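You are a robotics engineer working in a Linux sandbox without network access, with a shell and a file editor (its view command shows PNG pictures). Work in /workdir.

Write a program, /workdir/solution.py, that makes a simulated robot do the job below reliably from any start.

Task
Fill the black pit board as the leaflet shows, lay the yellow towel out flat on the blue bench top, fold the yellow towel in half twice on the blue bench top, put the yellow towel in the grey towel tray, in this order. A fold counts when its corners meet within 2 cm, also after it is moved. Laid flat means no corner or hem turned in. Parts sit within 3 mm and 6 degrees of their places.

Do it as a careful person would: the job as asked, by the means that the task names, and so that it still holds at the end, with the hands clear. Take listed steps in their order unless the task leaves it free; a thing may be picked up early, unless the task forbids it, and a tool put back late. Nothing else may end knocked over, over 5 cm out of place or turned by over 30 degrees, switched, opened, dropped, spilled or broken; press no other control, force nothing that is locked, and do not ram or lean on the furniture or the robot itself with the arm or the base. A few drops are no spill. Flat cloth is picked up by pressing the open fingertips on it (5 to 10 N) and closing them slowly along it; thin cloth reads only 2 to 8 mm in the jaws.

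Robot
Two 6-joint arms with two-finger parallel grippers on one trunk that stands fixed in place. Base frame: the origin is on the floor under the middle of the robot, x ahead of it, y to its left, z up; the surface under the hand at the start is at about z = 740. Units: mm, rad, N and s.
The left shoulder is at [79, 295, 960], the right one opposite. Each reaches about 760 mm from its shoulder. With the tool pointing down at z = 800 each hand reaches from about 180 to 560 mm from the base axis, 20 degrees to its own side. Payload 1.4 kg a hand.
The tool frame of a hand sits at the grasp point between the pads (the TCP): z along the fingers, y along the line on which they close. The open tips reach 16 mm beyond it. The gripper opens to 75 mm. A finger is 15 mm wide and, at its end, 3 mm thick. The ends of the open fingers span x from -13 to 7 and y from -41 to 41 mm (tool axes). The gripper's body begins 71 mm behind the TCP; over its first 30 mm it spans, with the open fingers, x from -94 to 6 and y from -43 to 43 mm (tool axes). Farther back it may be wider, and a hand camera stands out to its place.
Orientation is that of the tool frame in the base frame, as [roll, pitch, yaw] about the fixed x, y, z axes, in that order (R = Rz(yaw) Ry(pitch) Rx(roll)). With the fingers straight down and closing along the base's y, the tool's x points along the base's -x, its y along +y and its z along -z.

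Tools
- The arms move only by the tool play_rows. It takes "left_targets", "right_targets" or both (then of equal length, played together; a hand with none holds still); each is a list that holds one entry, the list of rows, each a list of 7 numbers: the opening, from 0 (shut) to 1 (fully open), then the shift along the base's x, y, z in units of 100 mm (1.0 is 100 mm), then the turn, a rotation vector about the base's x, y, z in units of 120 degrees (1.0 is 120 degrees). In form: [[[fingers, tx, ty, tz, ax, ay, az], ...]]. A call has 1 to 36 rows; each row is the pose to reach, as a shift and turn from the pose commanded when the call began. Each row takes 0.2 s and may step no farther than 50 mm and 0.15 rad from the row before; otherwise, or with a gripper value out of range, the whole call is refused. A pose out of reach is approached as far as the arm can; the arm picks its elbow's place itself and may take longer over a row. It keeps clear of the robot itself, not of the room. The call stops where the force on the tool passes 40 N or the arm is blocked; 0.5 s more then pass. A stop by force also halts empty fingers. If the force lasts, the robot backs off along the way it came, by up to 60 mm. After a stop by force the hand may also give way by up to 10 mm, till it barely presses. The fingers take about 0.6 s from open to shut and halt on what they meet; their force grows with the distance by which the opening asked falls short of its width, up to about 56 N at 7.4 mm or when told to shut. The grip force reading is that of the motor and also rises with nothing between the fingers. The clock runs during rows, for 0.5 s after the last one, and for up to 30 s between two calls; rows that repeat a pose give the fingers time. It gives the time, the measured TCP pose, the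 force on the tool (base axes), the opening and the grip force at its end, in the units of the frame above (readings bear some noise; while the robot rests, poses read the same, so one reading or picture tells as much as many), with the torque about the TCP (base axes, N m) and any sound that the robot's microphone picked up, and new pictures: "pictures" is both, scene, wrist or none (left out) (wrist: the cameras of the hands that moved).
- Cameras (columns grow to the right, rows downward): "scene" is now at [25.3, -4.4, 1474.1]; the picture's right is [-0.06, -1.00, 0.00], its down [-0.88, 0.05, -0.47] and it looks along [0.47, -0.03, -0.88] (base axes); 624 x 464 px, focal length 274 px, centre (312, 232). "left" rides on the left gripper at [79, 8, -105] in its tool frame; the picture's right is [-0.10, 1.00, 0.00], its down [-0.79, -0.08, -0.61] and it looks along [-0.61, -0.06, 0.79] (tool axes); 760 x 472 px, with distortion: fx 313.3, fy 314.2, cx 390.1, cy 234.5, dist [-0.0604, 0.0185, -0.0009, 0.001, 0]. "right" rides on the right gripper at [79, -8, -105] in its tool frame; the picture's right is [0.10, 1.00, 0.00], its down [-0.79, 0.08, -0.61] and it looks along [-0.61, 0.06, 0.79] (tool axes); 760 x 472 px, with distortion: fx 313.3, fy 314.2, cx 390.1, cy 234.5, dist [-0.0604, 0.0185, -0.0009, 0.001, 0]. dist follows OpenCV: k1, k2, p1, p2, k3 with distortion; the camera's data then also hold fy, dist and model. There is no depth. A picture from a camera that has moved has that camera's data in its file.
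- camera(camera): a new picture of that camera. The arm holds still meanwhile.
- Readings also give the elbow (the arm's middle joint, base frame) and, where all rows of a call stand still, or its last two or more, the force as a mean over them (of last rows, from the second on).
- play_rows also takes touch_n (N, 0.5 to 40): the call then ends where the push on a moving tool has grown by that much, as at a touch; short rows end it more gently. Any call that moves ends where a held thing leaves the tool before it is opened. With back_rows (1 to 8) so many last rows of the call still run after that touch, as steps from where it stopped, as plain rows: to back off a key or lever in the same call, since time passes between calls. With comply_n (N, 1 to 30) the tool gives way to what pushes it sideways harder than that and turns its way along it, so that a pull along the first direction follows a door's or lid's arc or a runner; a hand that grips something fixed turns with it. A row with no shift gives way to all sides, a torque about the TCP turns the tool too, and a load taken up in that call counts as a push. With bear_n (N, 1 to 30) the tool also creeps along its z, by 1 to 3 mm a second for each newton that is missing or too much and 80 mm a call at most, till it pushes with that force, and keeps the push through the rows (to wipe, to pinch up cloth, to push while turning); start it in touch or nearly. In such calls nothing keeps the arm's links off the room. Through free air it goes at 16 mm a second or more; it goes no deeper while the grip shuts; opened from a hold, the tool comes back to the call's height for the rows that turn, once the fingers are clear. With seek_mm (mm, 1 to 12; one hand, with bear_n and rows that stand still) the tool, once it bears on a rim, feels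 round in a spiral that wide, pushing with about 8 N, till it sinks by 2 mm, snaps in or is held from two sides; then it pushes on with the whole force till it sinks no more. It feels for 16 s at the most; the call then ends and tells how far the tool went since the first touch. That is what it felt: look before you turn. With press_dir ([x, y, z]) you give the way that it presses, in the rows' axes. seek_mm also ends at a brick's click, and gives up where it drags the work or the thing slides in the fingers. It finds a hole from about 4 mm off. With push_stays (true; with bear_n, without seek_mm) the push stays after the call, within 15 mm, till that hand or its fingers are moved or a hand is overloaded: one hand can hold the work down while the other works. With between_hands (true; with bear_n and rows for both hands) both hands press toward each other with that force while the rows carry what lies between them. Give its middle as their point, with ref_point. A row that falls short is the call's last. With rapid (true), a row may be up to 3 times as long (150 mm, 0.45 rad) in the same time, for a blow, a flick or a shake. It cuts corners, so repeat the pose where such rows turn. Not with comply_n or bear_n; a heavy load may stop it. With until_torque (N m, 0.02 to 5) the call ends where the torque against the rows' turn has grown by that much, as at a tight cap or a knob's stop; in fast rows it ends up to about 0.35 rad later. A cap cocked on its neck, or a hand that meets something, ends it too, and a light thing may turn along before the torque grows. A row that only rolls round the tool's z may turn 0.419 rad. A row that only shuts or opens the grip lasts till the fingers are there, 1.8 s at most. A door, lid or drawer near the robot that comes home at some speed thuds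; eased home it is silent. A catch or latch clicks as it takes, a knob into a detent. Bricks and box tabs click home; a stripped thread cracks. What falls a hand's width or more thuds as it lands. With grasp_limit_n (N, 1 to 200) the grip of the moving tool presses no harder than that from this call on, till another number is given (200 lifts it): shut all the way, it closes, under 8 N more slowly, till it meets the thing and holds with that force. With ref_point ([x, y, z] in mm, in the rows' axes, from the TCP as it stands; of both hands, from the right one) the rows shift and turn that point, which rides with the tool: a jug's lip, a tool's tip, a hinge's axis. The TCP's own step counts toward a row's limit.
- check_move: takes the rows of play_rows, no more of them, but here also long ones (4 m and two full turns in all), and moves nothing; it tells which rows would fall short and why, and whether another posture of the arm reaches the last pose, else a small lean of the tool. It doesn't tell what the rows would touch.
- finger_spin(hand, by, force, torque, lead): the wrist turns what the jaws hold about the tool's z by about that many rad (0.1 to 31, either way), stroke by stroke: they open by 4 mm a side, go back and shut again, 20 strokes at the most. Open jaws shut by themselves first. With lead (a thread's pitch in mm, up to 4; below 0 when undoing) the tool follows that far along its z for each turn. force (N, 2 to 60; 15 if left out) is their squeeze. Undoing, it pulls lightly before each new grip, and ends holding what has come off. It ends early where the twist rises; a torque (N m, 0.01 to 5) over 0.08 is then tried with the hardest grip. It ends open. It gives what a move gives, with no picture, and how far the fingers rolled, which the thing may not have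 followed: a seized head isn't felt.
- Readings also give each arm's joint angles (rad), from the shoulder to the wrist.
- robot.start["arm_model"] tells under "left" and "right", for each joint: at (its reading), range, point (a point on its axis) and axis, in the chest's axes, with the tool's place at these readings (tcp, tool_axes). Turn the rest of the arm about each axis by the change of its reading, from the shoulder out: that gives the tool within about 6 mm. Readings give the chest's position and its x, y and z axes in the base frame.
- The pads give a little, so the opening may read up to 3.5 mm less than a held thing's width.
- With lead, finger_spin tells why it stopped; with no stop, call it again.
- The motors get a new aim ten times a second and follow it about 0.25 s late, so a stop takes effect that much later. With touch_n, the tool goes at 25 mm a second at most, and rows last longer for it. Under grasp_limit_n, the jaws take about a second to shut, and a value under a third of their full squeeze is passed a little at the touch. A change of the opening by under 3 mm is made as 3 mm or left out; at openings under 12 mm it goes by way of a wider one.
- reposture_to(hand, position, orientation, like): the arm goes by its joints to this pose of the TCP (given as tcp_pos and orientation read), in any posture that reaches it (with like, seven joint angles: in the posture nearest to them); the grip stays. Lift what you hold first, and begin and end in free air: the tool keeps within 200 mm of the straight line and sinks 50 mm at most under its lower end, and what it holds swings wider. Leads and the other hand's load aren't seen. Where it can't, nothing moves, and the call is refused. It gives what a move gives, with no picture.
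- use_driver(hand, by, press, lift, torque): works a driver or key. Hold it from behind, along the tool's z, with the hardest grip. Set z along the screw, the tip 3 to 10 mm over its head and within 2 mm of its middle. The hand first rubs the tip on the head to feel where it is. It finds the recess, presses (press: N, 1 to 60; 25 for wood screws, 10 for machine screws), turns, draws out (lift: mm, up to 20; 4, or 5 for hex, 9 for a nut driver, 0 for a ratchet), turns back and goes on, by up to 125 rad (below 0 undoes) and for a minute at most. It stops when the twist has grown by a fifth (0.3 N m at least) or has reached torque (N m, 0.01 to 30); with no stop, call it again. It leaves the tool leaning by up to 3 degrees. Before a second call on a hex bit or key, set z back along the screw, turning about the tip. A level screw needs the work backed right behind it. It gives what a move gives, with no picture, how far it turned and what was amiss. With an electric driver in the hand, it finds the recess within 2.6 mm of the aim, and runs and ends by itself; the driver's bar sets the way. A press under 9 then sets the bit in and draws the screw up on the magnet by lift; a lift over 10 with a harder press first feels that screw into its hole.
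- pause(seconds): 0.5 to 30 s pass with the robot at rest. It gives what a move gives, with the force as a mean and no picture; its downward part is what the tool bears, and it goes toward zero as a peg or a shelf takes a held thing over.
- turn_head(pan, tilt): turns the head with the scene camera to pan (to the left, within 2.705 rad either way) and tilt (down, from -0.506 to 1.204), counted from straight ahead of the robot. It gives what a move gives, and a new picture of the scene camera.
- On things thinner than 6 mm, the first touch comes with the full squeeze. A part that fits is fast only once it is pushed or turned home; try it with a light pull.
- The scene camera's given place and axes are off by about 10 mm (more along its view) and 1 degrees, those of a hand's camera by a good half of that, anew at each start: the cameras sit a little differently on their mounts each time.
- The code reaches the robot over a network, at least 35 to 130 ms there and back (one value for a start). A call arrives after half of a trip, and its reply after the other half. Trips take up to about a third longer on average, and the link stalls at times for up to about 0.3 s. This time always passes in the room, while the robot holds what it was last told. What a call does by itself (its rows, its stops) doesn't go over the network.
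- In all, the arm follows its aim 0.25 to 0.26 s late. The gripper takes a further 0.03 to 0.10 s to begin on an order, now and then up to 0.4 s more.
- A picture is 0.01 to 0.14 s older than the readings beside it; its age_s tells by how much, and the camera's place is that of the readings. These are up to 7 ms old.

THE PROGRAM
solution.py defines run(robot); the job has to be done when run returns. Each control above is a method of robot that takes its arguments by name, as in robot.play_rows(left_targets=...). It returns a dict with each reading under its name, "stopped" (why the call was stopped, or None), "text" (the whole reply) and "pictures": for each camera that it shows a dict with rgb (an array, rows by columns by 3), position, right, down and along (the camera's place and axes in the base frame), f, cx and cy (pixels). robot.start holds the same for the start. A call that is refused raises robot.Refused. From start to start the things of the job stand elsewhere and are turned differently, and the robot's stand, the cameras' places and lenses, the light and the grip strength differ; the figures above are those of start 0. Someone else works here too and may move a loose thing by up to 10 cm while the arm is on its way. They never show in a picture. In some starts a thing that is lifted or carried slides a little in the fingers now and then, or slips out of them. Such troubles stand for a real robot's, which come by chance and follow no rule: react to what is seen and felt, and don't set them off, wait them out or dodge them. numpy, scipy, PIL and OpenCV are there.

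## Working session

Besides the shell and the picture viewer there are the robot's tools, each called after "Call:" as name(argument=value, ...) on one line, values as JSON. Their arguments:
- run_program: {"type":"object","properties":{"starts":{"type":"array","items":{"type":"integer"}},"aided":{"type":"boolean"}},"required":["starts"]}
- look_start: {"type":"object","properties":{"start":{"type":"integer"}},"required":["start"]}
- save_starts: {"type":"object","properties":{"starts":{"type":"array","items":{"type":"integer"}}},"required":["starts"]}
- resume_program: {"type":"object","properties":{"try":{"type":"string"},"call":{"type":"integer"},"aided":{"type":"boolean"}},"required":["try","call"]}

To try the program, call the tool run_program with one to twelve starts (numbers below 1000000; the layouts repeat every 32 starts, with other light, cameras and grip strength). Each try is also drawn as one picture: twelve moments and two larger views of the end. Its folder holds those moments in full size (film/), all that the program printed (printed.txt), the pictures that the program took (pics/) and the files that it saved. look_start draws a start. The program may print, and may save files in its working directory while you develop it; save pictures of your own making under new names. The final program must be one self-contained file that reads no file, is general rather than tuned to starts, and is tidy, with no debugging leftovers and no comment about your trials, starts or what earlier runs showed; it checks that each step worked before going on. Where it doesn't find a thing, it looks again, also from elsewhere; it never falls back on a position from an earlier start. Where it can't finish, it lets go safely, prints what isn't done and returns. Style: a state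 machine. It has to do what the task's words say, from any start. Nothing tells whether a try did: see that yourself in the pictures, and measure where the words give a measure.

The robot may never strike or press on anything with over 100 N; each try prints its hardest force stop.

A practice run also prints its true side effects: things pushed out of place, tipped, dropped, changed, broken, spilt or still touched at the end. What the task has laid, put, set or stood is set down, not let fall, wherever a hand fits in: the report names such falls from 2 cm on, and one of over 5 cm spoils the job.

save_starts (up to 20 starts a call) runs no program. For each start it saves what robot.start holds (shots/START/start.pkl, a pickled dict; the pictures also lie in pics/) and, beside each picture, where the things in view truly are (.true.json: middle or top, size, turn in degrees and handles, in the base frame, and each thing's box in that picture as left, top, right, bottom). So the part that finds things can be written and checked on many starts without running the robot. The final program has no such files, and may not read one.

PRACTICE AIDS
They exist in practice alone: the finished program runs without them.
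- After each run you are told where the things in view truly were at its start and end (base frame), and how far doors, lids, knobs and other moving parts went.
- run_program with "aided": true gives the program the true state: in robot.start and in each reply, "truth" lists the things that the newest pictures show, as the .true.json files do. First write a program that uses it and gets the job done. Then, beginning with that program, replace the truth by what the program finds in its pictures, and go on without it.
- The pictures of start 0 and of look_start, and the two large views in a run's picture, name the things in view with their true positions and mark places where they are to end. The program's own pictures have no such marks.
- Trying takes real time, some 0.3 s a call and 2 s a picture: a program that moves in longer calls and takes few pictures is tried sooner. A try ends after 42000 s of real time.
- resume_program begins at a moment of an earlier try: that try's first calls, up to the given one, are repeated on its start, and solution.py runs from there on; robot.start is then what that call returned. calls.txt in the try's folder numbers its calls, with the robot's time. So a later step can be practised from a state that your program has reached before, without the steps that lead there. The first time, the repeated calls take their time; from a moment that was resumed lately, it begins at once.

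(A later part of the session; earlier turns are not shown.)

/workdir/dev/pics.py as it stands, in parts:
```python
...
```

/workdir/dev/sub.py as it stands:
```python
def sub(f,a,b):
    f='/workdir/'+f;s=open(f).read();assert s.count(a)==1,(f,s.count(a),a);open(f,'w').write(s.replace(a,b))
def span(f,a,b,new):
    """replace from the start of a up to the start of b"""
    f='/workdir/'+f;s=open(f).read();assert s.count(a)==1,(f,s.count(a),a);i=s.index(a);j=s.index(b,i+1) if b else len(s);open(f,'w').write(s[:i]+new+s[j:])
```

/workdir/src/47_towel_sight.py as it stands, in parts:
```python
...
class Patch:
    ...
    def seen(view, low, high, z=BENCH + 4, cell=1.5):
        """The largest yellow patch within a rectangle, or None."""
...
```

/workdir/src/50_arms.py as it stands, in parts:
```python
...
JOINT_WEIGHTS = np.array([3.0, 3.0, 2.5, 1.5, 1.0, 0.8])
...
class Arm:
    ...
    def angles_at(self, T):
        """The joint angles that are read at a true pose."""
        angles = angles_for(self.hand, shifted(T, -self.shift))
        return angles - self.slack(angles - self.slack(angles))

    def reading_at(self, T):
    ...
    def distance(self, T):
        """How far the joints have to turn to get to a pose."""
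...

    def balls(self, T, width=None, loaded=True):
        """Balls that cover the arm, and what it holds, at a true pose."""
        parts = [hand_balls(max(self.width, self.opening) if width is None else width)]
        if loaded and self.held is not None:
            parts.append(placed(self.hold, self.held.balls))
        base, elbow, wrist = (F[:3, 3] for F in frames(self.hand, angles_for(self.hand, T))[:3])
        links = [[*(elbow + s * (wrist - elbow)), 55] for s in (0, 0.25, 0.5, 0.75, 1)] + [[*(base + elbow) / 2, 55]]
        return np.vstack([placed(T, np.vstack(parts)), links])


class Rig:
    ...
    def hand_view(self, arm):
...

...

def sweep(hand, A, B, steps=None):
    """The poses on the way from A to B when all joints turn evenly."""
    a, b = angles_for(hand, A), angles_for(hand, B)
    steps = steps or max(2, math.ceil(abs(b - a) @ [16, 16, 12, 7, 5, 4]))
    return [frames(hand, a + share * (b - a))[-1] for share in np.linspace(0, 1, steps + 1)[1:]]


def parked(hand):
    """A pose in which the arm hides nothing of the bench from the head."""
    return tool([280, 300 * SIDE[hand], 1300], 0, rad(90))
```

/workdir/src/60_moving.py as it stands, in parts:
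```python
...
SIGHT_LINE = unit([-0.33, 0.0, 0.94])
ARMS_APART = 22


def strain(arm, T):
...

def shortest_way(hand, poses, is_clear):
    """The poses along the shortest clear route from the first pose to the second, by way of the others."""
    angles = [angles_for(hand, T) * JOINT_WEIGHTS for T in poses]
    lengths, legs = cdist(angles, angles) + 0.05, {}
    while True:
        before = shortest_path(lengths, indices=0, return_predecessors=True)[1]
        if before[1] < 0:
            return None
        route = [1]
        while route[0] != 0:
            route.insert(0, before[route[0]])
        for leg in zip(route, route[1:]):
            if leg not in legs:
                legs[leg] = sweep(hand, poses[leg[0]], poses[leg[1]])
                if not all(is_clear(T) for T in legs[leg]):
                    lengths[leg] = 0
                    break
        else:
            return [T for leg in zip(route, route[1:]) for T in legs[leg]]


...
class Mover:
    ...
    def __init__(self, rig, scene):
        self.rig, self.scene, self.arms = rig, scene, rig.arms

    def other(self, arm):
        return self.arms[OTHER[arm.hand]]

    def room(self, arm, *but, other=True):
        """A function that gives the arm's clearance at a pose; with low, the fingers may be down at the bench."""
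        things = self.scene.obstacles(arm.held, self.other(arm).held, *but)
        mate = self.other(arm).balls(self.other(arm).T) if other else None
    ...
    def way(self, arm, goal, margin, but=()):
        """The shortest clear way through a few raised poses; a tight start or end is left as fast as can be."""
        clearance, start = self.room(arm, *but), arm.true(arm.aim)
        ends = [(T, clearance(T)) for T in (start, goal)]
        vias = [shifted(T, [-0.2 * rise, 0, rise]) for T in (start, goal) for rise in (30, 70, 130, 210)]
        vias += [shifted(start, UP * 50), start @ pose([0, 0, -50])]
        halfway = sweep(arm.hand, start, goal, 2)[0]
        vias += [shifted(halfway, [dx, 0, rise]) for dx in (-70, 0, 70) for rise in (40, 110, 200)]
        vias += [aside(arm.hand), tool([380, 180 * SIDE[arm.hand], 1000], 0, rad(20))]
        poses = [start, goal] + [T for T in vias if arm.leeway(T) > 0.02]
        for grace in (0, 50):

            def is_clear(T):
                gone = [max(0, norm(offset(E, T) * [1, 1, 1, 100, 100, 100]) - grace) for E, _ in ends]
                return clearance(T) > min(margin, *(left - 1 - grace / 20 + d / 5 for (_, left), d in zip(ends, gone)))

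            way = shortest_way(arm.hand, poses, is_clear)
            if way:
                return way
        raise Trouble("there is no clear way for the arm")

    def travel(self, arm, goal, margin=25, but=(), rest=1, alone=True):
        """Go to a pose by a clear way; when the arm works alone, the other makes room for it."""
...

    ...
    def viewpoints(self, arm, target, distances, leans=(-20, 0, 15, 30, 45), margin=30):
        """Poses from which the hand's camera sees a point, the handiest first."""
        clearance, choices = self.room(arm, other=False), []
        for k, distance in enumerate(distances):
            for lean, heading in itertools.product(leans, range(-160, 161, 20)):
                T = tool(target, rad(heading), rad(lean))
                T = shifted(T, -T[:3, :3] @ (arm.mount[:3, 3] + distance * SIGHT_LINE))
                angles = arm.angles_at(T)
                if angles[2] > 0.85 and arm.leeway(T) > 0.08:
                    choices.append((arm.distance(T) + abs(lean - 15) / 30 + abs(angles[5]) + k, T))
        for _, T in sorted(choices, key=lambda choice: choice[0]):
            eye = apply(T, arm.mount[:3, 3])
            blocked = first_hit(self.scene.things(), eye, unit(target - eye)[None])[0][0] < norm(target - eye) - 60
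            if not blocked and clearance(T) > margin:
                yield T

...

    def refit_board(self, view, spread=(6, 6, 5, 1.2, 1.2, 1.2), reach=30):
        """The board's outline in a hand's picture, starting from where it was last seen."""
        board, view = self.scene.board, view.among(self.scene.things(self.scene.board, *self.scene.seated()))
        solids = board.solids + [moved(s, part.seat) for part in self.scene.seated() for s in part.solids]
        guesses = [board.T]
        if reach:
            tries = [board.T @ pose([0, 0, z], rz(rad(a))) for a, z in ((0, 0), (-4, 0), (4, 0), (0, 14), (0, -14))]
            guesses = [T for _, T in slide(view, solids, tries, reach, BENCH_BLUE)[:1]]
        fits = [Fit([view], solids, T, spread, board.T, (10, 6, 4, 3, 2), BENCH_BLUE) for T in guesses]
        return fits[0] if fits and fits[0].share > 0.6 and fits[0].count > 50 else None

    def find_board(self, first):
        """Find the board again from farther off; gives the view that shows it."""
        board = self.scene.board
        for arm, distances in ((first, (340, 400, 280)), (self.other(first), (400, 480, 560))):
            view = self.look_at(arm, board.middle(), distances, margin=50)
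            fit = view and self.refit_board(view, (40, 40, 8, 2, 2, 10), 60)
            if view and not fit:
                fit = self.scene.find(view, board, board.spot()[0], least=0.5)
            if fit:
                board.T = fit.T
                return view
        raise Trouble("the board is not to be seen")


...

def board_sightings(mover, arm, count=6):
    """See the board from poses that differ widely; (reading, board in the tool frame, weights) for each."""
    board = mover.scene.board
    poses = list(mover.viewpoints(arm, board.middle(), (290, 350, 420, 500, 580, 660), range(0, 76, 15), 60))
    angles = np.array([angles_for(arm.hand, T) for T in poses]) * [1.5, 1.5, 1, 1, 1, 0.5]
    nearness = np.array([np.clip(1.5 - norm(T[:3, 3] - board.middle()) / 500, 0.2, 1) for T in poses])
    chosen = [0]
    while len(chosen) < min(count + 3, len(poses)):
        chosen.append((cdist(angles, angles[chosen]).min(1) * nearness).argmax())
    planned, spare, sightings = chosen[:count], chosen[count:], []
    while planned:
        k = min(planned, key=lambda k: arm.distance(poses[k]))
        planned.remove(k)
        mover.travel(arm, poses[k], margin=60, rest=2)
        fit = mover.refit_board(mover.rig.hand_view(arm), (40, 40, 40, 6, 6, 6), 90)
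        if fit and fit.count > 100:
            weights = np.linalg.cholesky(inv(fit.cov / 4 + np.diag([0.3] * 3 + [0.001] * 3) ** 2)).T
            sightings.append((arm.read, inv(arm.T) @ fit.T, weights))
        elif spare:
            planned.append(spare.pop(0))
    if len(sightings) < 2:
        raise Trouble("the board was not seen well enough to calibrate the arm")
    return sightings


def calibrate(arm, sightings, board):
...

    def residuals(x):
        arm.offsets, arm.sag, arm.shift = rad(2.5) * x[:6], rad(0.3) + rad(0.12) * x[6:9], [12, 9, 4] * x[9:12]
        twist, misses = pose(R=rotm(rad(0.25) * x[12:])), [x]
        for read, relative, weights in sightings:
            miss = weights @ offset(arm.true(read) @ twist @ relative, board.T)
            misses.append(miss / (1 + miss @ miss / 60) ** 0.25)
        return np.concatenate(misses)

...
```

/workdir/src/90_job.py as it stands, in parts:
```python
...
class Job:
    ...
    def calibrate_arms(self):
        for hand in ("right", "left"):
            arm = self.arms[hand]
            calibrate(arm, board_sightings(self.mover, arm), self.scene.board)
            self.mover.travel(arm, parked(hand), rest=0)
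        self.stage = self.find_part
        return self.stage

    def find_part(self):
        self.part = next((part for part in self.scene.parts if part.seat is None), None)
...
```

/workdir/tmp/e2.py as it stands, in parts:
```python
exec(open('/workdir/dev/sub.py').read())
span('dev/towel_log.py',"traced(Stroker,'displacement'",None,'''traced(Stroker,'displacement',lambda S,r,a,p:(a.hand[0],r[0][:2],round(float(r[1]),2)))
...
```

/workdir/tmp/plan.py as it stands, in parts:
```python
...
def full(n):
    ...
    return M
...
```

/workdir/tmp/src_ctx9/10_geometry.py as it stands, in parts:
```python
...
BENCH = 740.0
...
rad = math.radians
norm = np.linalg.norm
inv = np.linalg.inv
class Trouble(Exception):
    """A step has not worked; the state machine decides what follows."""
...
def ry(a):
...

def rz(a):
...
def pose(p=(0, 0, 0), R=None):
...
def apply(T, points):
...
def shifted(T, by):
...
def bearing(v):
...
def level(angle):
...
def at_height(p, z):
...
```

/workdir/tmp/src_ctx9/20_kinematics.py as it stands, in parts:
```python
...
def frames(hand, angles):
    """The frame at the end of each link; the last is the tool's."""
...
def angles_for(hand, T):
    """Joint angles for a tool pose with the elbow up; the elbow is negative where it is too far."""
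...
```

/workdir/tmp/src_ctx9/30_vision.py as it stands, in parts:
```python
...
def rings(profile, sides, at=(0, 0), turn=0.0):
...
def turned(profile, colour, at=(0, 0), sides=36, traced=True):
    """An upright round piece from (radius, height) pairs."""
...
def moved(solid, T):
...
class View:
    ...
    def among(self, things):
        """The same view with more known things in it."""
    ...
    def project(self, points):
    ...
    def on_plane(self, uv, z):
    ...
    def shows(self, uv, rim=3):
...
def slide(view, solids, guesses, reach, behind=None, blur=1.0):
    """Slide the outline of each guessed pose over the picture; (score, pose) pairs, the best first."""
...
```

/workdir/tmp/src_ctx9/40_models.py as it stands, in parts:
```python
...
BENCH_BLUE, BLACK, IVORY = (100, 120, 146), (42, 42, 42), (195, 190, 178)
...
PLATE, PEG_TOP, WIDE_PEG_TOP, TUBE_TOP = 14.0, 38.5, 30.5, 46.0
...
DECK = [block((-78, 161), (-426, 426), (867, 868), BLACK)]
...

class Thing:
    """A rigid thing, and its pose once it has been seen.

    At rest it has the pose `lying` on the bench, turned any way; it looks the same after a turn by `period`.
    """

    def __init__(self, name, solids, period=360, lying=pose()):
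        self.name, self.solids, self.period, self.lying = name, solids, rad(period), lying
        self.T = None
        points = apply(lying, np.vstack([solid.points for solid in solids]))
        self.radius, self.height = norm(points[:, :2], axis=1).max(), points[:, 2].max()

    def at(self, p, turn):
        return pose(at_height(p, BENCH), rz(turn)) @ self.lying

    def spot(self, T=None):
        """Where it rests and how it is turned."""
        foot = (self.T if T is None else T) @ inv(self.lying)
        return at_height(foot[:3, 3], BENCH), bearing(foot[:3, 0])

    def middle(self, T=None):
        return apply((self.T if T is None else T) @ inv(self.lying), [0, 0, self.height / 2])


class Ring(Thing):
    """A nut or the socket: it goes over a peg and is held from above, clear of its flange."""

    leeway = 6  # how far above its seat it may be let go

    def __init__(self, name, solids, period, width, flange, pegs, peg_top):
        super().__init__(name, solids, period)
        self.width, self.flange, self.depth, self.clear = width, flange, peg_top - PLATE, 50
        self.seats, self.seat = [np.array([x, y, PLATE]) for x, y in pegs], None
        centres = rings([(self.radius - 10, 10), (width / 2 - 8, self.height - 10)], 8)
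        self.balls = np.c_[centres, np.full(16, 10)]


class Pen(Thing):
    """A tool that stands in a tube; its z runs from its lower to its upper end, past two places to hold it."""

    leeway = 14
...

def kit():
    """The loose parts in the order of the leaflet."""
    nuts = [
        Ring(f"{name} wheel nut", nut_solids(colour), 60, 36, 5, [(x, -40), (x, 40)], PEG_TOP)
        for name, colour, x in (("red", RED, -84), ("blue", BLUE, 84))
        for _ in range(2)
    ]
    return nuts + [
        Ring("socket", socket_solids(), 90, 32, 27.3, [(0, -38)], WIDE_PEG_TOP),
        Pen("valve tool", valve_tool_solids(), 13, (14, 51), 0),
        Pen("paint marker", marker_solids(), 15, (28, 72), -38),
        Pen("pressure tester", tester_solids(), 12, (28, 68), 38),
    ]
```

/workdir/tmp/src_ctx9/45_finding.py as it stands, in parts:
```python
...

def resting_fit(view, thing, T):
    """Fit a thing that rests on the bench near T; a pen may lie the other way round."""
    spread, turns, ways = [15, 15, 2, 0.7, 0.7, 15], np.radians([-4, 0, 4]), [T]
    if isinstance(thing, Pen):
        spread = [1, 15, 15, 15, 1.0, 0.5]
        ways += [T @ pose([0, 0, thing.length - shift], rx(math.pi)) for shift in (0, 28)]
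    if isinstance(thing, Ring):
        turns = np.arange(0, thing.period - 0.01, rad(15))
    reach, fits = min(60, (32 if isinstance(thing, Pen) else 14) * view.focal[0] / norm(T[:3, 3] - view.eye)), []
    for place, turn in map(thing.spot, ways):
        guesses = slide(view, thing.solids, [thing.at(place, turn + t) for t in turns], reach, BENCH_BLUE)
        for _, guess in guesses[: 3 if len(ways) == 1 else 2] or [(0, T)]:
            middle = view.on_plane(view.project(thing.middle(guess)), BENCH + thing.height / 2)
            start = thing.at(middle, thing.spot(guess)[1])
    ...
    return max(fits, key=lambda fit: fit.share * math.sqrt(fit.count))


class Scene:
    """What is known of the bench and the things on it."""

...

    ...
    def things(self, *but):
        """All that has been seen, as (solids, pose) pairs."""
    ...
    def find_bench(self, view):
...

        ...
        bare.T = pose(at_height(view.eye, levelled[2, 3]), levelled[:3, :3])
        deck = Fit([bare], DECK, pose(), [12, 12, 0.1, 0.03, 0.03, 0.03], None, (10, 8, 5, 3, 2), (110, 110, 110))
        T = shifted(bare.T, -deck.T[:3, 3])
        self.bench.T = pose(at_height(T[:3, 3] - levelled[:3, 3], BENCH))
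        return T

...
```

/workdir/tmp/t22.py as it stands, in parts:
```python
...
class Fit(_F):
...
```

```bash
cd /workdir; cp -r src src_038; cat > tmp/e1.py <<'E'
exec(open('/workdir/dev/sub.py').read())
# --- sweep with the arm's own kinematics
A='src/50_arms.py'
span(A,'def sweep(hand, A, B, steps=None):','def parked(hand)','')
sub(A,'''    def balls(self, T, width=None, loaded=True):''','''    def sweep(self, A, B, steps=None):
        """The true poses on the way from A to B when all joints turn evenly."""
        a, b = (angles_for(self.hand, shifted(T, -self.shift)) for T in (A, B))
        shares = np.linspace(0, 1, 1 + (steps or max(2, math.ceil(abs(b - a) @ [16, 16, 12, 7, 5, 4]))))[1:]
        return [shifted(frames(self.hand, a + share * (b - a))[-1], self.shift) for share in shares]

    def balls(self, T, width=None, loaded=True):''')
sub(A,'''        base, elbow, wrist = (F[:3, 3] for F in frames(self.hand, angles_for(self.hand, T))[:3])
''','''        angles = angles_for(self.hand, shifted(T, -self.shift))
        base, elbow, wrist = (F[:3, 3] + self.shift for F in frames(self.hand, angles)[:3])
''')
M='src/60_moving.py'
sub(M,'def shortest_way(hand, poses, is_clear):','def shortest_way(arm, poses, is_clear):')
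sub(M,'angles = [angles_for(hand, T) * JOINT_WEIGHTS for T in poses]','angles = [arm.angles_at(T) * JOINT_WEIGHTS for T in poses]')
sub(M,'legs[leg] = sweep(hand, poses[leg[0]], poses[leg[1]])','legs[leg] = arm.sweep(poses[leg[0]], poses[leg[1]])')
sub(M,'halfway = sweep(arm.hand, start, goal, 2)[0]','halfway = arm.sweep(start, goal, 2)[0]')
sub(M,'shortest_way(arm.hand, poses, is_clear)','shortest_way(arm, poses, is_clear)')
sub(M,'''        self.rig, self.scene, self.arms = rig, scene, rig.arms

''','''        self.rig, self.scene, self.arms = rig, scene, rig.arms
        self.misses = 0

    def whim(self, T):
        """A cost for a pose that changes with each miss, so that a step is not tried the same way again."""
        return self.misses and min(self.misses, 3) * (1 + math.sin(self.misses * 2.1 + T[:3, :3].ravel() @ WHIMS)) / 2

''')
sub(M,'ARMS_APART = 22\n','ARMS_APART = 22\nWHIMS = np.arange(9) + 2.0\n')
sub(M,'abs(angles[5]) + k, T))','abs(angles[5]) + k + self.whim(T), T))')
span(M,'    def refit_board(self, view','    def find_board','''    def refit(self, view, thing, spread=(6, 6, 5, 1.2, 1.2, 1.2), reach=30):
        """The outline of the board or the tray in a hand's picture, starting from where it was last seen."""
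        seated = self.scene.seated() if thing is self.scene.board else []
        view = view.among(self.scene.things(thing, *seated))
        solids = thing.solids + [moved(solid, part.seat) for part in seated for solid in part.solids]
        guesses = [thing.T]
        if reach:
            tries = [thing.T @ pose([0, 0, z], rz(rad(a))) for a, z in ((0, 0), (-4, 0), (4, 0), (0, 14), (0, -14))]
            guesses = [T for _, T in slide(view, solids, tries, reach, BENCH_BLUE)[:1]]
        fits = [Fit([view], solids, T, spread, thing.T, (10, 6, 4, 3, 2), BENCH_BLUE) for T in guesses]
        return fits[0] if fits and fits[0].share > 0.6 and fits[0].count > 50 else None

''')
sub(M,'self.refit_board(view, (40, 40, 8, 2, 2, 10), 60)','self.refit(view, board, (40, 40, 8, 2, 2, 10), 60)')
span(M,'def board_sightings(','    def residuals(x):','''def sightings(mover, arm, thing, count):
    """See a thing from poses that differ widely; (reading, its pose in the tool frame and on the bench, weights)."""
    poses = list(mover.viewpoints(arm, thing.middle(), (290, 350, 420, 500, 580, 660), range(0, 76, 15), 60))
    angles = np.reshape([arm.angles_at(T) for T in poses], (-1, 6)) * [1.5, 1.5, 1, 1, 1, 0.5]
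    nearness = np.array([np.clip(1.5 - norm(T[:3, 3] - thing.middle()) / 500, 0.2, 1) for T in poses])
    chosen = [0] if poses else []
    while len(chosen) < min(count + 3, len(poses)):
        chosen.append((cdist(angles, angles[chosen]).min(1) * nearness).argmax())
    planned, spare, found = chosen[:count], chosen[count:], []
    doubt = np.diag([0.3] * 3 + [0.001] * 3) * (1 if thing is mover.scene.board else 4)
    while planned:
        k = min(planned, key=lambda k: arm.distance(poses[k]))
        planned.remove(k)
        mover.travel(arm, poses[k], margin=60, rest=2)
        fit = mover.refit(mover.rig.hand_view(arm), thing, (40, 40, 40, 6, 6, 6), 90)
        if fit and fit.count > 100:
            found.append((arm.read, inv(arm.T) @ fit.T, thing.T, np.linalg.cholesky(inv(fit.cov / 4 + doubt**2)).T))
        elif spare:
            planned.append(spare.pop(0))
    return found


def calibrate(arm, seen):
    """Find the joint offsets, the sag and the shift of an arm that make its sightings agree with the head's."""
    if len(seen) < 2:
        raise Trouble(f"the {arm.hand} hand has seen too little to calibrate its arm")

''')
sub(M,'for read, relative, weights in sightings:','for read, relative, T, weights in seen:')
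sub(M,'twist @ relative, board.T)','twist @ relative, T)')
J='src/90_job.py'
span(J,'        for hand in ("right", "left"):\n            arm = self.arms[hand]','        self.stage = self.find_part\n        return self.stage\n\n    def find_part','''        board, tray = self.scene.board, self.scene.tray
        for hand, views in (("right", ((tray, 4), (board, 4))), ("left", ((board, 6),))):
            arm = self.arms[hand]
            calibrate(arm, [seen for thing, count in views for seen in sightings(self.mover, arm, thing, count)])
            self.mover.travel(arm, parked(hand), rest=0)
''')
# --- resting poses
F='src/40_models.py'
span(F,'class Thing:','def kit():','''class Thing:
    """A rigid thing, and its pose once it has been seen.

    On the bench it has one of the poses `rests`, turned any way. In the first of them, which is the usual one, it
    looks the same after a turn by `period`.
    """

    def __init__(self, name, solids, period=360, rests=(pose(),)):
        self.name, self.solids, self.period, self.rests = name, solids, rad(period), rests
        self.T = None
        points = apply(rests[0], np.vstack([solid.points for solid in solids]))
        self.radius, self.height = norm(points[:, :2], axis=1).max(), points[:, 2].max()

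    def rest(self, T):
        """The resting pose that is most like T."""
        return min(self.rests, key=lambda rest: abs(rest[2, 2] - T[2, 2]))

    def has_fallen(self):
        return self.rest(self.T) is not self.rests[0]

    def at(self, p, turn, rest=None):
        return pose(at_height(p, BENCH), rz(turn)) @ (self.rests[0] if rest is None else rest)

    def spot(self, T=None):
        """Where it rests and how it is turned."""
        T = self.T if T is None else T
        foot = T @ inv(self.rest(T))
        return at_height(foot[:3, 3], BENCH), bearing(foot[:3, 0])

    def middle(self, T=None):
        return apply((self.T if T is None else T) @ inv(self.rests[0]), [0, 0, self.height / 2])


def tipped(solids, tilt):
    """The pose of a thing that has tipped over by so many degrees."""
    points, turn = np.vstack([solid.points for solid in solids]), ry(rad(tilt))
    return pose([-turn[0, 2] * points[:, 2].max() / 2, 0, -(points @ turn[2]).min()], turn)


class Ring(Thing):
    """A nut or the socket: it goes over a peg and is held from above, clear of its flange."""

    leeway = 6  # how far above its seat it may be let go

    def __init__(self, name, solids, period, width, flange, side_tilt, pegs, peg_top):
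        super().__init__(name, solids, period, (pose(), tipped(solids, 180), tipped(solids, side_tilt)))
        self.width, self.widest, self.flange = width, 2 * self.radius, flange
        self.depth, self.clear = peg_top - PLATE, 50
        self.seats, self.seat = [np.array([x, y, PLATE]) for x, y in pegs], None
        centres = rings([(self.radius - 10, 10), (width / 2 - 8, self.height - 10)], 8)
        self.balls = np.c_[centres, np.full(16, 10)]


class Pen(Thing):
    """A tool that stands in a tube; its z runs from its lower to its upper end, past two places to hold it."""

    leeway = 14

    def __init__(self, name, solids, width, grips, tube):
        self.length = max(solid.high[2] for solid in solids)
        super().__init__(name, solids, 360, (pose([-self.length / 2, 0, width / 2], ry(rad(90))),))
        self.width, self.widest, self.grips = width, width + 3, grips
        self.depth, self.clear = TUBE_TOP - PLATE, self.length - grips[1] + 22
        self.seats, self.seat = [np.array([tube, 42, PLATE])], None
        self.balls = np.array([[0, 0, z, width / 2] for z in np.linspace(width / 2, self.length - 6, 12)])


''')
sub(F,'60, 36, 5, [(x, -40)','60, 36, 5, 112, [(x, -40)')
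sub(F,'90, 32, 27.3, [(0, -38)]','90, 32, 27.3, 90, [(0, -38)]')
G='src/45_finding.py'
span(G,'def resting_fit(','class Scene:','''def merit(fit):
    return fit.share * math.sqrt(fit.count)


def fit_at_rest(view, thing, rest, place, turns, count):
    """Fit a thing in one of its resting poses near a place, starting from the best `count` of some turns."""
    solids, centre, fits = [moved(solid, rest) for solid in thing.solids], thing.middle(rest), []
    reach = min(60, (32 if isinstance(thing, Pen) else 14) * view.focal[0] / norm(place - view.eye))
    feet = [pose(place, rz(turn)) for turn in turns]
    for _, foot in slide(view, solids, feet, reach, BENCH_BLUE)[:count] or [(0, feet[0])]:
        middle = view.on_plane(view.project(apply(foot, centre)), BENCH + centre[2])
        start = pose(at_height(middle, BENCH), rz(bearing(foot[:3, 0])))
        spread = [15, 15, 1 if isinstance(thing, Pen) else 2, 0.7, 0.7, 15]
        fits.append(Fit([view], solids, start, spread, reaches=(6, 4, 3, 2), behind=BENCH_BLUE))
        fits[-1].T = fits[-1].T @ rest
    return max(fits, key=merit)


def resting_fit(view, thing, T):
    """Fit a thing that rests on the bench near T; a pen may lie the other way round, a ring may have fallen over."""
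    (place, turn), usual, near = thing.spot(T), thing.rests[0], np.radians([0, -4, 4])
    if isinstance(thing, Pen):
        ways = [(place, turn)] + [(place - shift * level(turn), turn + math.pi) for shift in (0, 28)]
        return max((fit_at_rest(view, thing, usual, p, t + near, 2) for p, t in ways), key=merit)
    if not isinstance(thing, Ring):
        return fit_at_rest(view, thing, usual, place, turn + near, 3)
    turns = turn + np.arange(0, thing.period - 0.01, rad(15))
    upright = fit_at_rest(view, thing, usual, place, turns, 3)
    if upright.share > 0.85 and thing.rest(T) is usual:
        return upright
    ways = zip(thing.rests[1:], (turns, turn + np.radians(range(0, 360, 20))))
    fallen = max((fit_at_rest(view, thing, rest, place, turns, 3) for rest, turns in ways), key=merit)
    return fallen if fallen.share > 0.65 and merit(fallen) > 1.1 * merit(upright) else upright


''')
span(G,'        deck = Fit([bare], DECK','        T = shifted(bare.T','''        spread, reaches = [15, 12, 0.1, 0.03, 0.03, 0.03], (10, 8, 5, 3, 2)
        guesses = itertools.product((0, -25, 25), ((110, 110, 110), (40, 25, 20)))
        decks = [Fit([bare], DECK, pose([x, 0, 0]), spread, pose(), reaches, floor) for x, floor in guesses]
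        deck = max(decks, key=lambda fit: fit.count)
''')
E
python tmp/e1.py; python tmp/t22.py | awk '{print}' | grep -E "^03[68]|start(1|30|33|193|97) "
```

```text
008_start1 shift [ 14.   3. -13.] deck 0.42 47 [-14.  -3.] board err [1. 0.] 0.92 [47, 42, 47, 42, 10, 12]
008_start30 shift [-49.   0.  -4.] deck 0.54 107 [49. -0.] board err [-47.  -0.] 0.91 [81, 85, 20, 13, 107, 18]
010_start33 shift [ 11.   5. -14.] deck 0.53 59 [-11.  -5.] board err [1. 1.] 0.94 [59, 45, 59, 44, 15, 11]
011_start193 shift [ 2. -5. 10.] deck 0.36 42 [-2.  5.] board err [1. 0.] 0.94 [42, 41, 8, 11, 12, 7]
011_start97 shift [-9. -7. 12.] deck 0.53 63 [9. 7.] board err [1. 0.] 0.93 [48, 63, 15, 20, 48, 63]
036_start320 shift [-6. -3. -5.] deck 0.56 101 [6. 3.] board err [-7.  1.] 0.91 [101, 57, 19, 57, 101, 1]
036_start321 shift [ 4. -4.  9.] deck 0.55 98 [-4.  4.] board err [ 0. -0.] 0.92 [98, 54, 98, 55, 11, 13]
036_start323 shift [-4. -2.  0.] deck 0.90 106 [4. 2.] board err [-8.  0.] 0.95 [106, 79, 14, 6, 16, 8]
036_start324 shift [-47.  -2. -10.] deck 0.54 108 [47.  2.] board err [-48.   0.] 0.89 [39, 49, 20, 15, 108, 18]
036_start325 shift [ 8. -5. -3.] deck 0.53 60 [-8.  5.] board err [ 1. -0.] 0.9 [60, 36, 60, 36, 15, 12]
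036_start328 shift [ 8.  4. -8.] deck 0.75 135 [-8. -4.] board err [-0. -0.] 0.93 [135, 56, 135, 58, 28, 11]
036_start329 shift [-48.  -6.   8.] deck 0.56 113 [48.  6.] board err [-49.   0.] 0.92 [85, 48, 14, 11, 113, 15]
036_start337 shift [-8.  3.  1.] deck 0.85 101 [ 8. -3.] board err [-7. -1.] 0.95 [101, 54, 12, 6, 101, 9]
036_start340 shift [  4.   1. -13.] deck 0.45 51 [-4. -1.] board err [1. 0.] 0.93 [51, 44, 20, 13, 13, 12]
036_start342 shift [  3.   2. -20.] deck 0.95 109 [-3. -2.] board err [-8.  0.] 0.94 [109, 57, 109, 58, 19, 18]
036_start347 shift [-3. -6.  9.] deck 0.83 149 [3. 6.] board err [0. 1.] 0.91 [149, 49, 15, 15, 21, 7]
036_start350 shift [-46.   8.   8.] deck 0.53 106 [46. -8.] board err [-48.  -1.] 0.88 [29, 73, 12, 12, 106, 15]
038_start352 shift [  4.  -2. -19.] deck 0.95 109 [-4.  2.] board err [-8.  0.] 0.89 [109, 58, 109, 58, 16, 11]
038_start353 shift [-3.  3. 13.] deck 0.61 112 [ 3. -3.] board err [ 1. -0.] 0.93 [112, 51, 23, 14, 111, 14]
038_start354 shift [-7. -0. -8.] deck 0.88 105 [7. 0.] board err [-6. -1.] 0.93 [105, 39, 19, 15, 105, 6]
038_start356 shift [-14.  -1.  18.] deck 0.55 104 [14.  1.] board err [-0. -1.] 0.88 [104, 71, 21, 11, 104, 73]
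038_start359 shift [-14.  -2.   6.] deck 0.57 108 [14.  2.] board err [-6.  0.] 0.89 [108, 66, 22, 14, 108, 63]
038_start361 shift [-22.   7.  13.] deck 0.49 61 [22. -7.] board err [ 1. -0.] 0.92 [29, 14, 16, 5, 61, 61]
038_start369 shift [ -8.   9. -17.] deck 0.56 103 [ 8. -9.] board err [-6. -0.] 0.87 [83, 57, 15, 12, 103, 63]
038_start372 shift [ 2.  4. -1.] deck 0.46 53 [-2. -4.] board err [1. 0.] 0.92 [53, 40, 15, 12, 12, 12]
038_start377 shift [ 5.  1. -8.] deck 0.91 166 [-5. -1.] board err [1. 0.] 0.92 [166, 12, 166, 12, 17, 11]
038_start378 shift [29.  0. 77.] deck 0.12 20 [-29.  -0.] board err None None [13, 12, 20, 19, 14, 18]
038_start379 shift [-31.  -2. -13.] deck 0.49 95 [31.  2.] board err [-51.  -1.] 0.92 [7, 13, 34, 58, 95, 11]
038_start382 shift [-7. -7. -1.] deck 0.82 153 [7. 7.] board err [1. 0.] 0.92 [153, 64, 21, 19, 153, 11]
```

```bash
cd /workdir; cat > tmp/e2.py <<'E'
exec(open('/workdir/dev/sub.py').read())
G='src/45_finding.py'
span(G,'        spread, reaches = [15, 12','        self.bench.T = pose(at_height(T','''        T = shifted(bare.T, -deck_offset(bare))
''')
sub(G,'class Scene:','''def deck_offset(view):
    """How far from its place the robot's deck shows. The bench's edge can pass for its rim, but lies farther out."""
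    spread, reaches = [15, 12, 0.1, 0.03, 0.03, 0.03], (10, 8, 5, 3, 2)
    guesses = itertools.product((0, -25, 25), ((110, 110, 110), (40, 25, 20)))
    fits = [Fit([view], DECK, pose([x, 0, 0]), spread, pose(), reaches, floor) for x, floor in guesses]
    fits = [fit for fit in fits if fit.count > 35]
    return min(fits, key=lambda fit: fit.T[0, 3] - fit.count / 30).T[:3, 3] if fits else np.zeros(3)


class Scene:''')
E
python tmp/e2.py; python tmp/t22.py | awk '{print}' | sed 's/deck.*board err//' | cut -c1-100 | awk '{printf "%s | ", $0; if (NR%2==0) print ""}' | sed 's/  */ /g' | cut -c1-200; python dev/pics.py 2 038_start378:5 038_start378:12-13
```

```text
008_start1 shift [ 14. 3. -13.] [1. 0.] 0.92 [47, 42, 47, 42, 10, 12] | 008_start2 shift [ 12. 4. -22.] [0. 1.] 0.92 [107, 44, 107, 43, 17, 6] | 
008_start30 shift [-1. 3. -4.] [1. 3.] 0.92 [81, 85, 20, 13, 107, 18] | 010_start10 shift [ 6. -12. -10.] [0. 1.] 0.85 [161, 5, 161, 11, 21, 8] | 
010_start33 shift [ 11. 5. -14.] [1. 1.] 0.94 [59, 45, 59, 44, 15, 11] | 010_start43 shift [-6. 0. 3.] [1. 0.] 0.92 [107, 7, 17, 7, 19, 6] | 
011_start129 shift [-2. -6. -5.] [ 0. -1.] 0.9 [107, 55, 12, 14, 13, 15] | 011_start161 shift [-9. -0. 19.] [ 1. -1.] 0.95 [161, 51, 17, 18, 161, 11] | 
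011_start193 shift [ 2. -5. 10.] [1. 0.] 0.94 [42, 41, 8, 11, 12, 7] | 011_start225 shift [-6. 4. -4.] [ 0. -1.] 0.93 [105, 56, 17, 15, 104, 14] | 
011_start65 shift [-10. 0. 6.] [ 0. -0.] 0.91 [101, 58, 12, 13, 101, 58] | 011_start97 shift [-9. -7. 12.] [1. 0.] 0.93 [48, 63, 15, 20, 48, 63] | 
013_start36 shift [ -5. -3. -19.] [-0. 0.] 0.89 [112, 52, 20, 8, 15, 12] | 013_start59 shift [-1. -3. 5.] [0. 0.] 0.93 [103, 52, 16, 14, 22, 10] | 
013_start69 shift [-1. -4. 0.] [1. 1.] 0.97 [103, 30, 15, 19, 23, 5] | 013_start74 shift [ 7. -9. 0.] [-0. 0.] 0.9 [109, 5, 109, 19, 20, 12] | 
014_start100 shift [ 4. -4. 6.] [-0. -0.] 0.93 [55, 52, 17, 10, 111, 45] | 014_start101 shift [10. 2. -9.] [1. 0.] 0.92 [113, 48, 113, 48, 12, 11] | 
014_start106 shift [ 8. 2. -23.] [ 0. -1.] 0.9 [108, 13, 108, 10, 21, 13] | 014_start107 shift [-15. 2. -2.] [ 1. -0.] 0.92 [163, 10, 20, 8, 163, 10] | 
014_start112 shift [-1. 3. -6.] [0. 0.] 0.9 [74, 39, 21, 15, 17, 17] | 014_start123 shift [-16. 8. 16.] [-0. -0.] 0.9 [153, 62, 20, 20, 153, 62] | 
015_start132 shift [ 2. -14. -8.] [-0. 1.] 0.93 [100, 65, 6, 4, 105, 24] | 015_start139 shift [ 9. 3. -7.] [-0. 0.] 0.92 [160, 6, 160, 7, 23, 6] | 
015_start153 shift [ 9. -4. -14.] [1. 0.] 0.91 [109, 14, 109, 4, 23, 14] | 015_start170 shift [ 2. -1. -9.] [ 0. -0.] 0.87 [109, 12, 10, 18, 16, 12] | 
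015_start186 shift [-1. -9. 1.] [1. 1.] 0.86 [159, 16, 22, 13, 159, 8] | 015_start209 shift [-4. 4. -3.] [-1. 1.] 0.94 [94, 53, 10, 15, 94, 5] | 
015_start219 shift [-7. 7. 3.] [1. 1.] 0.93 [49, 72, 15, 8, 13, 11] | 035_start259 shift [-13. -5. 8.] [1. 2.] 0.9 [109, 76, 17, 6, 109, 73] | 
035_start264 shift [11. 1. -4.] [-1. 0.] 0.91 [106, 56, 106, 56, 20, 16] | 035_start273 shift [ 8. 3. -9.] [-1. 0.] 0.87 [105, 74, 105, 74, 23, 8] | 
035_start278 shift [-18. -1. 4.] [-4. 0.] 0.9 [100, 5, 16, 12, 101, 5] | 036_start320 shift [ 1. 6. -5.] [0. 9.] 0.91 [101, 57, 19, 57, 101, 1] | 
036_start321 shift [ 4. -4. 9.] [ 0. -0.] 0.92 [98, 54, 98, 55, 11, 13] | 036_start323 shift [ 4. -1. 0.] [0. 1.] 0.95 [106, 79, 14, 6, 16, 8] | 
036_start324 shift [ 2. -2. -10.] [1. 0.] 0.89 [39, 49, 20, 15, 108, 18] | 036_start325 shift [ 8. -6. -3.] [ 1. -0.] 0.9 [60, 36, 60, 36, 15, 12] | 
036_start328 shift [ 8. 4. -8.] [-0. -0.] 0.93 [135, 56, 135, 58, 28, 11] | 036_start329 shift [ 1. -7. 8.] [-0. 0.] 0.92 [85, 48, 14, 11, 113, 15] | 
036_start337 shift [-3. 4. 1.] [-2. 1.] 0.95 [101, 54, 12, 6, 101, 9] | 036_start340 shift [ 4. 1. -13.] [1. 0.] 0.93 [51, 44, 20, 13, 13, 12] | 
036_start342 shift [ 11. 2. -20.] [1. 0.] 0.94 [109, 57, 109, 58, 19, 18] | 036_start347 shift [-3. -6. 9.] [0. 1.] 0.91 [149, 49, 15, 15, 21, 7] | 
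036_start350 shift [3. 8. 8.] [ 1. -1.] 0.88 [29, 73, 12, 12, 106, 15] | 038_start352 shift [ 13. -2. -19.] [ 0. -0.] 0.89 [109, 58, 109, 58, 16, 11] | 
038_start353 shift [-3. 3. 13.] [ 1. -0.] 0.93 [112, 51, 23, 14, 111, 14] | 038_start354 shift [-3. 2. -8.] [-2. 1.] 0.93 [105, 39, 19, 15, 105, 6] | 
038_start356 shift [-14. -1. 18.] [-0. -1.] 0.88 [104, 71, 21, 11, 104, 73] | 038_start359 shift [-9. -1. 6.] [0. 1.] 0.89 [108, 66, 22, 14, 108, 63] | 
038_start361 shift [-22. 7. 13.] [ 1. -0.] 0.92 [29, 14, 16, 5, 61, 61] | 038_start369 shift [ -2. 8. -17.] [-0. -1.] 0.87 [83, 57, 15, 12, 103, 63] | 
038_start372 shift [ 2. 4. -1.] [1. 0.] 0.92 [53, 40, 15, 12, 12, 12] | 038_start377 shift [ 5. 1. -8.] [1. 0.] 0.92 [166, 12, 166, 12, 17, 11] | 
038_start378 shift [ 0. 0. 77.] None None [13, 12, 20, 19, 14, 18] | 038_start379 shift [ 20. 0. -13.] [-1. 2.] 0.92 [7, 13, 34, 58, 95, 11] | 
038_start382 shift [-7. -7. -1.] [1. 0.] 0.92 [153, 64, 21, 19, 153, 11] | 
3
```

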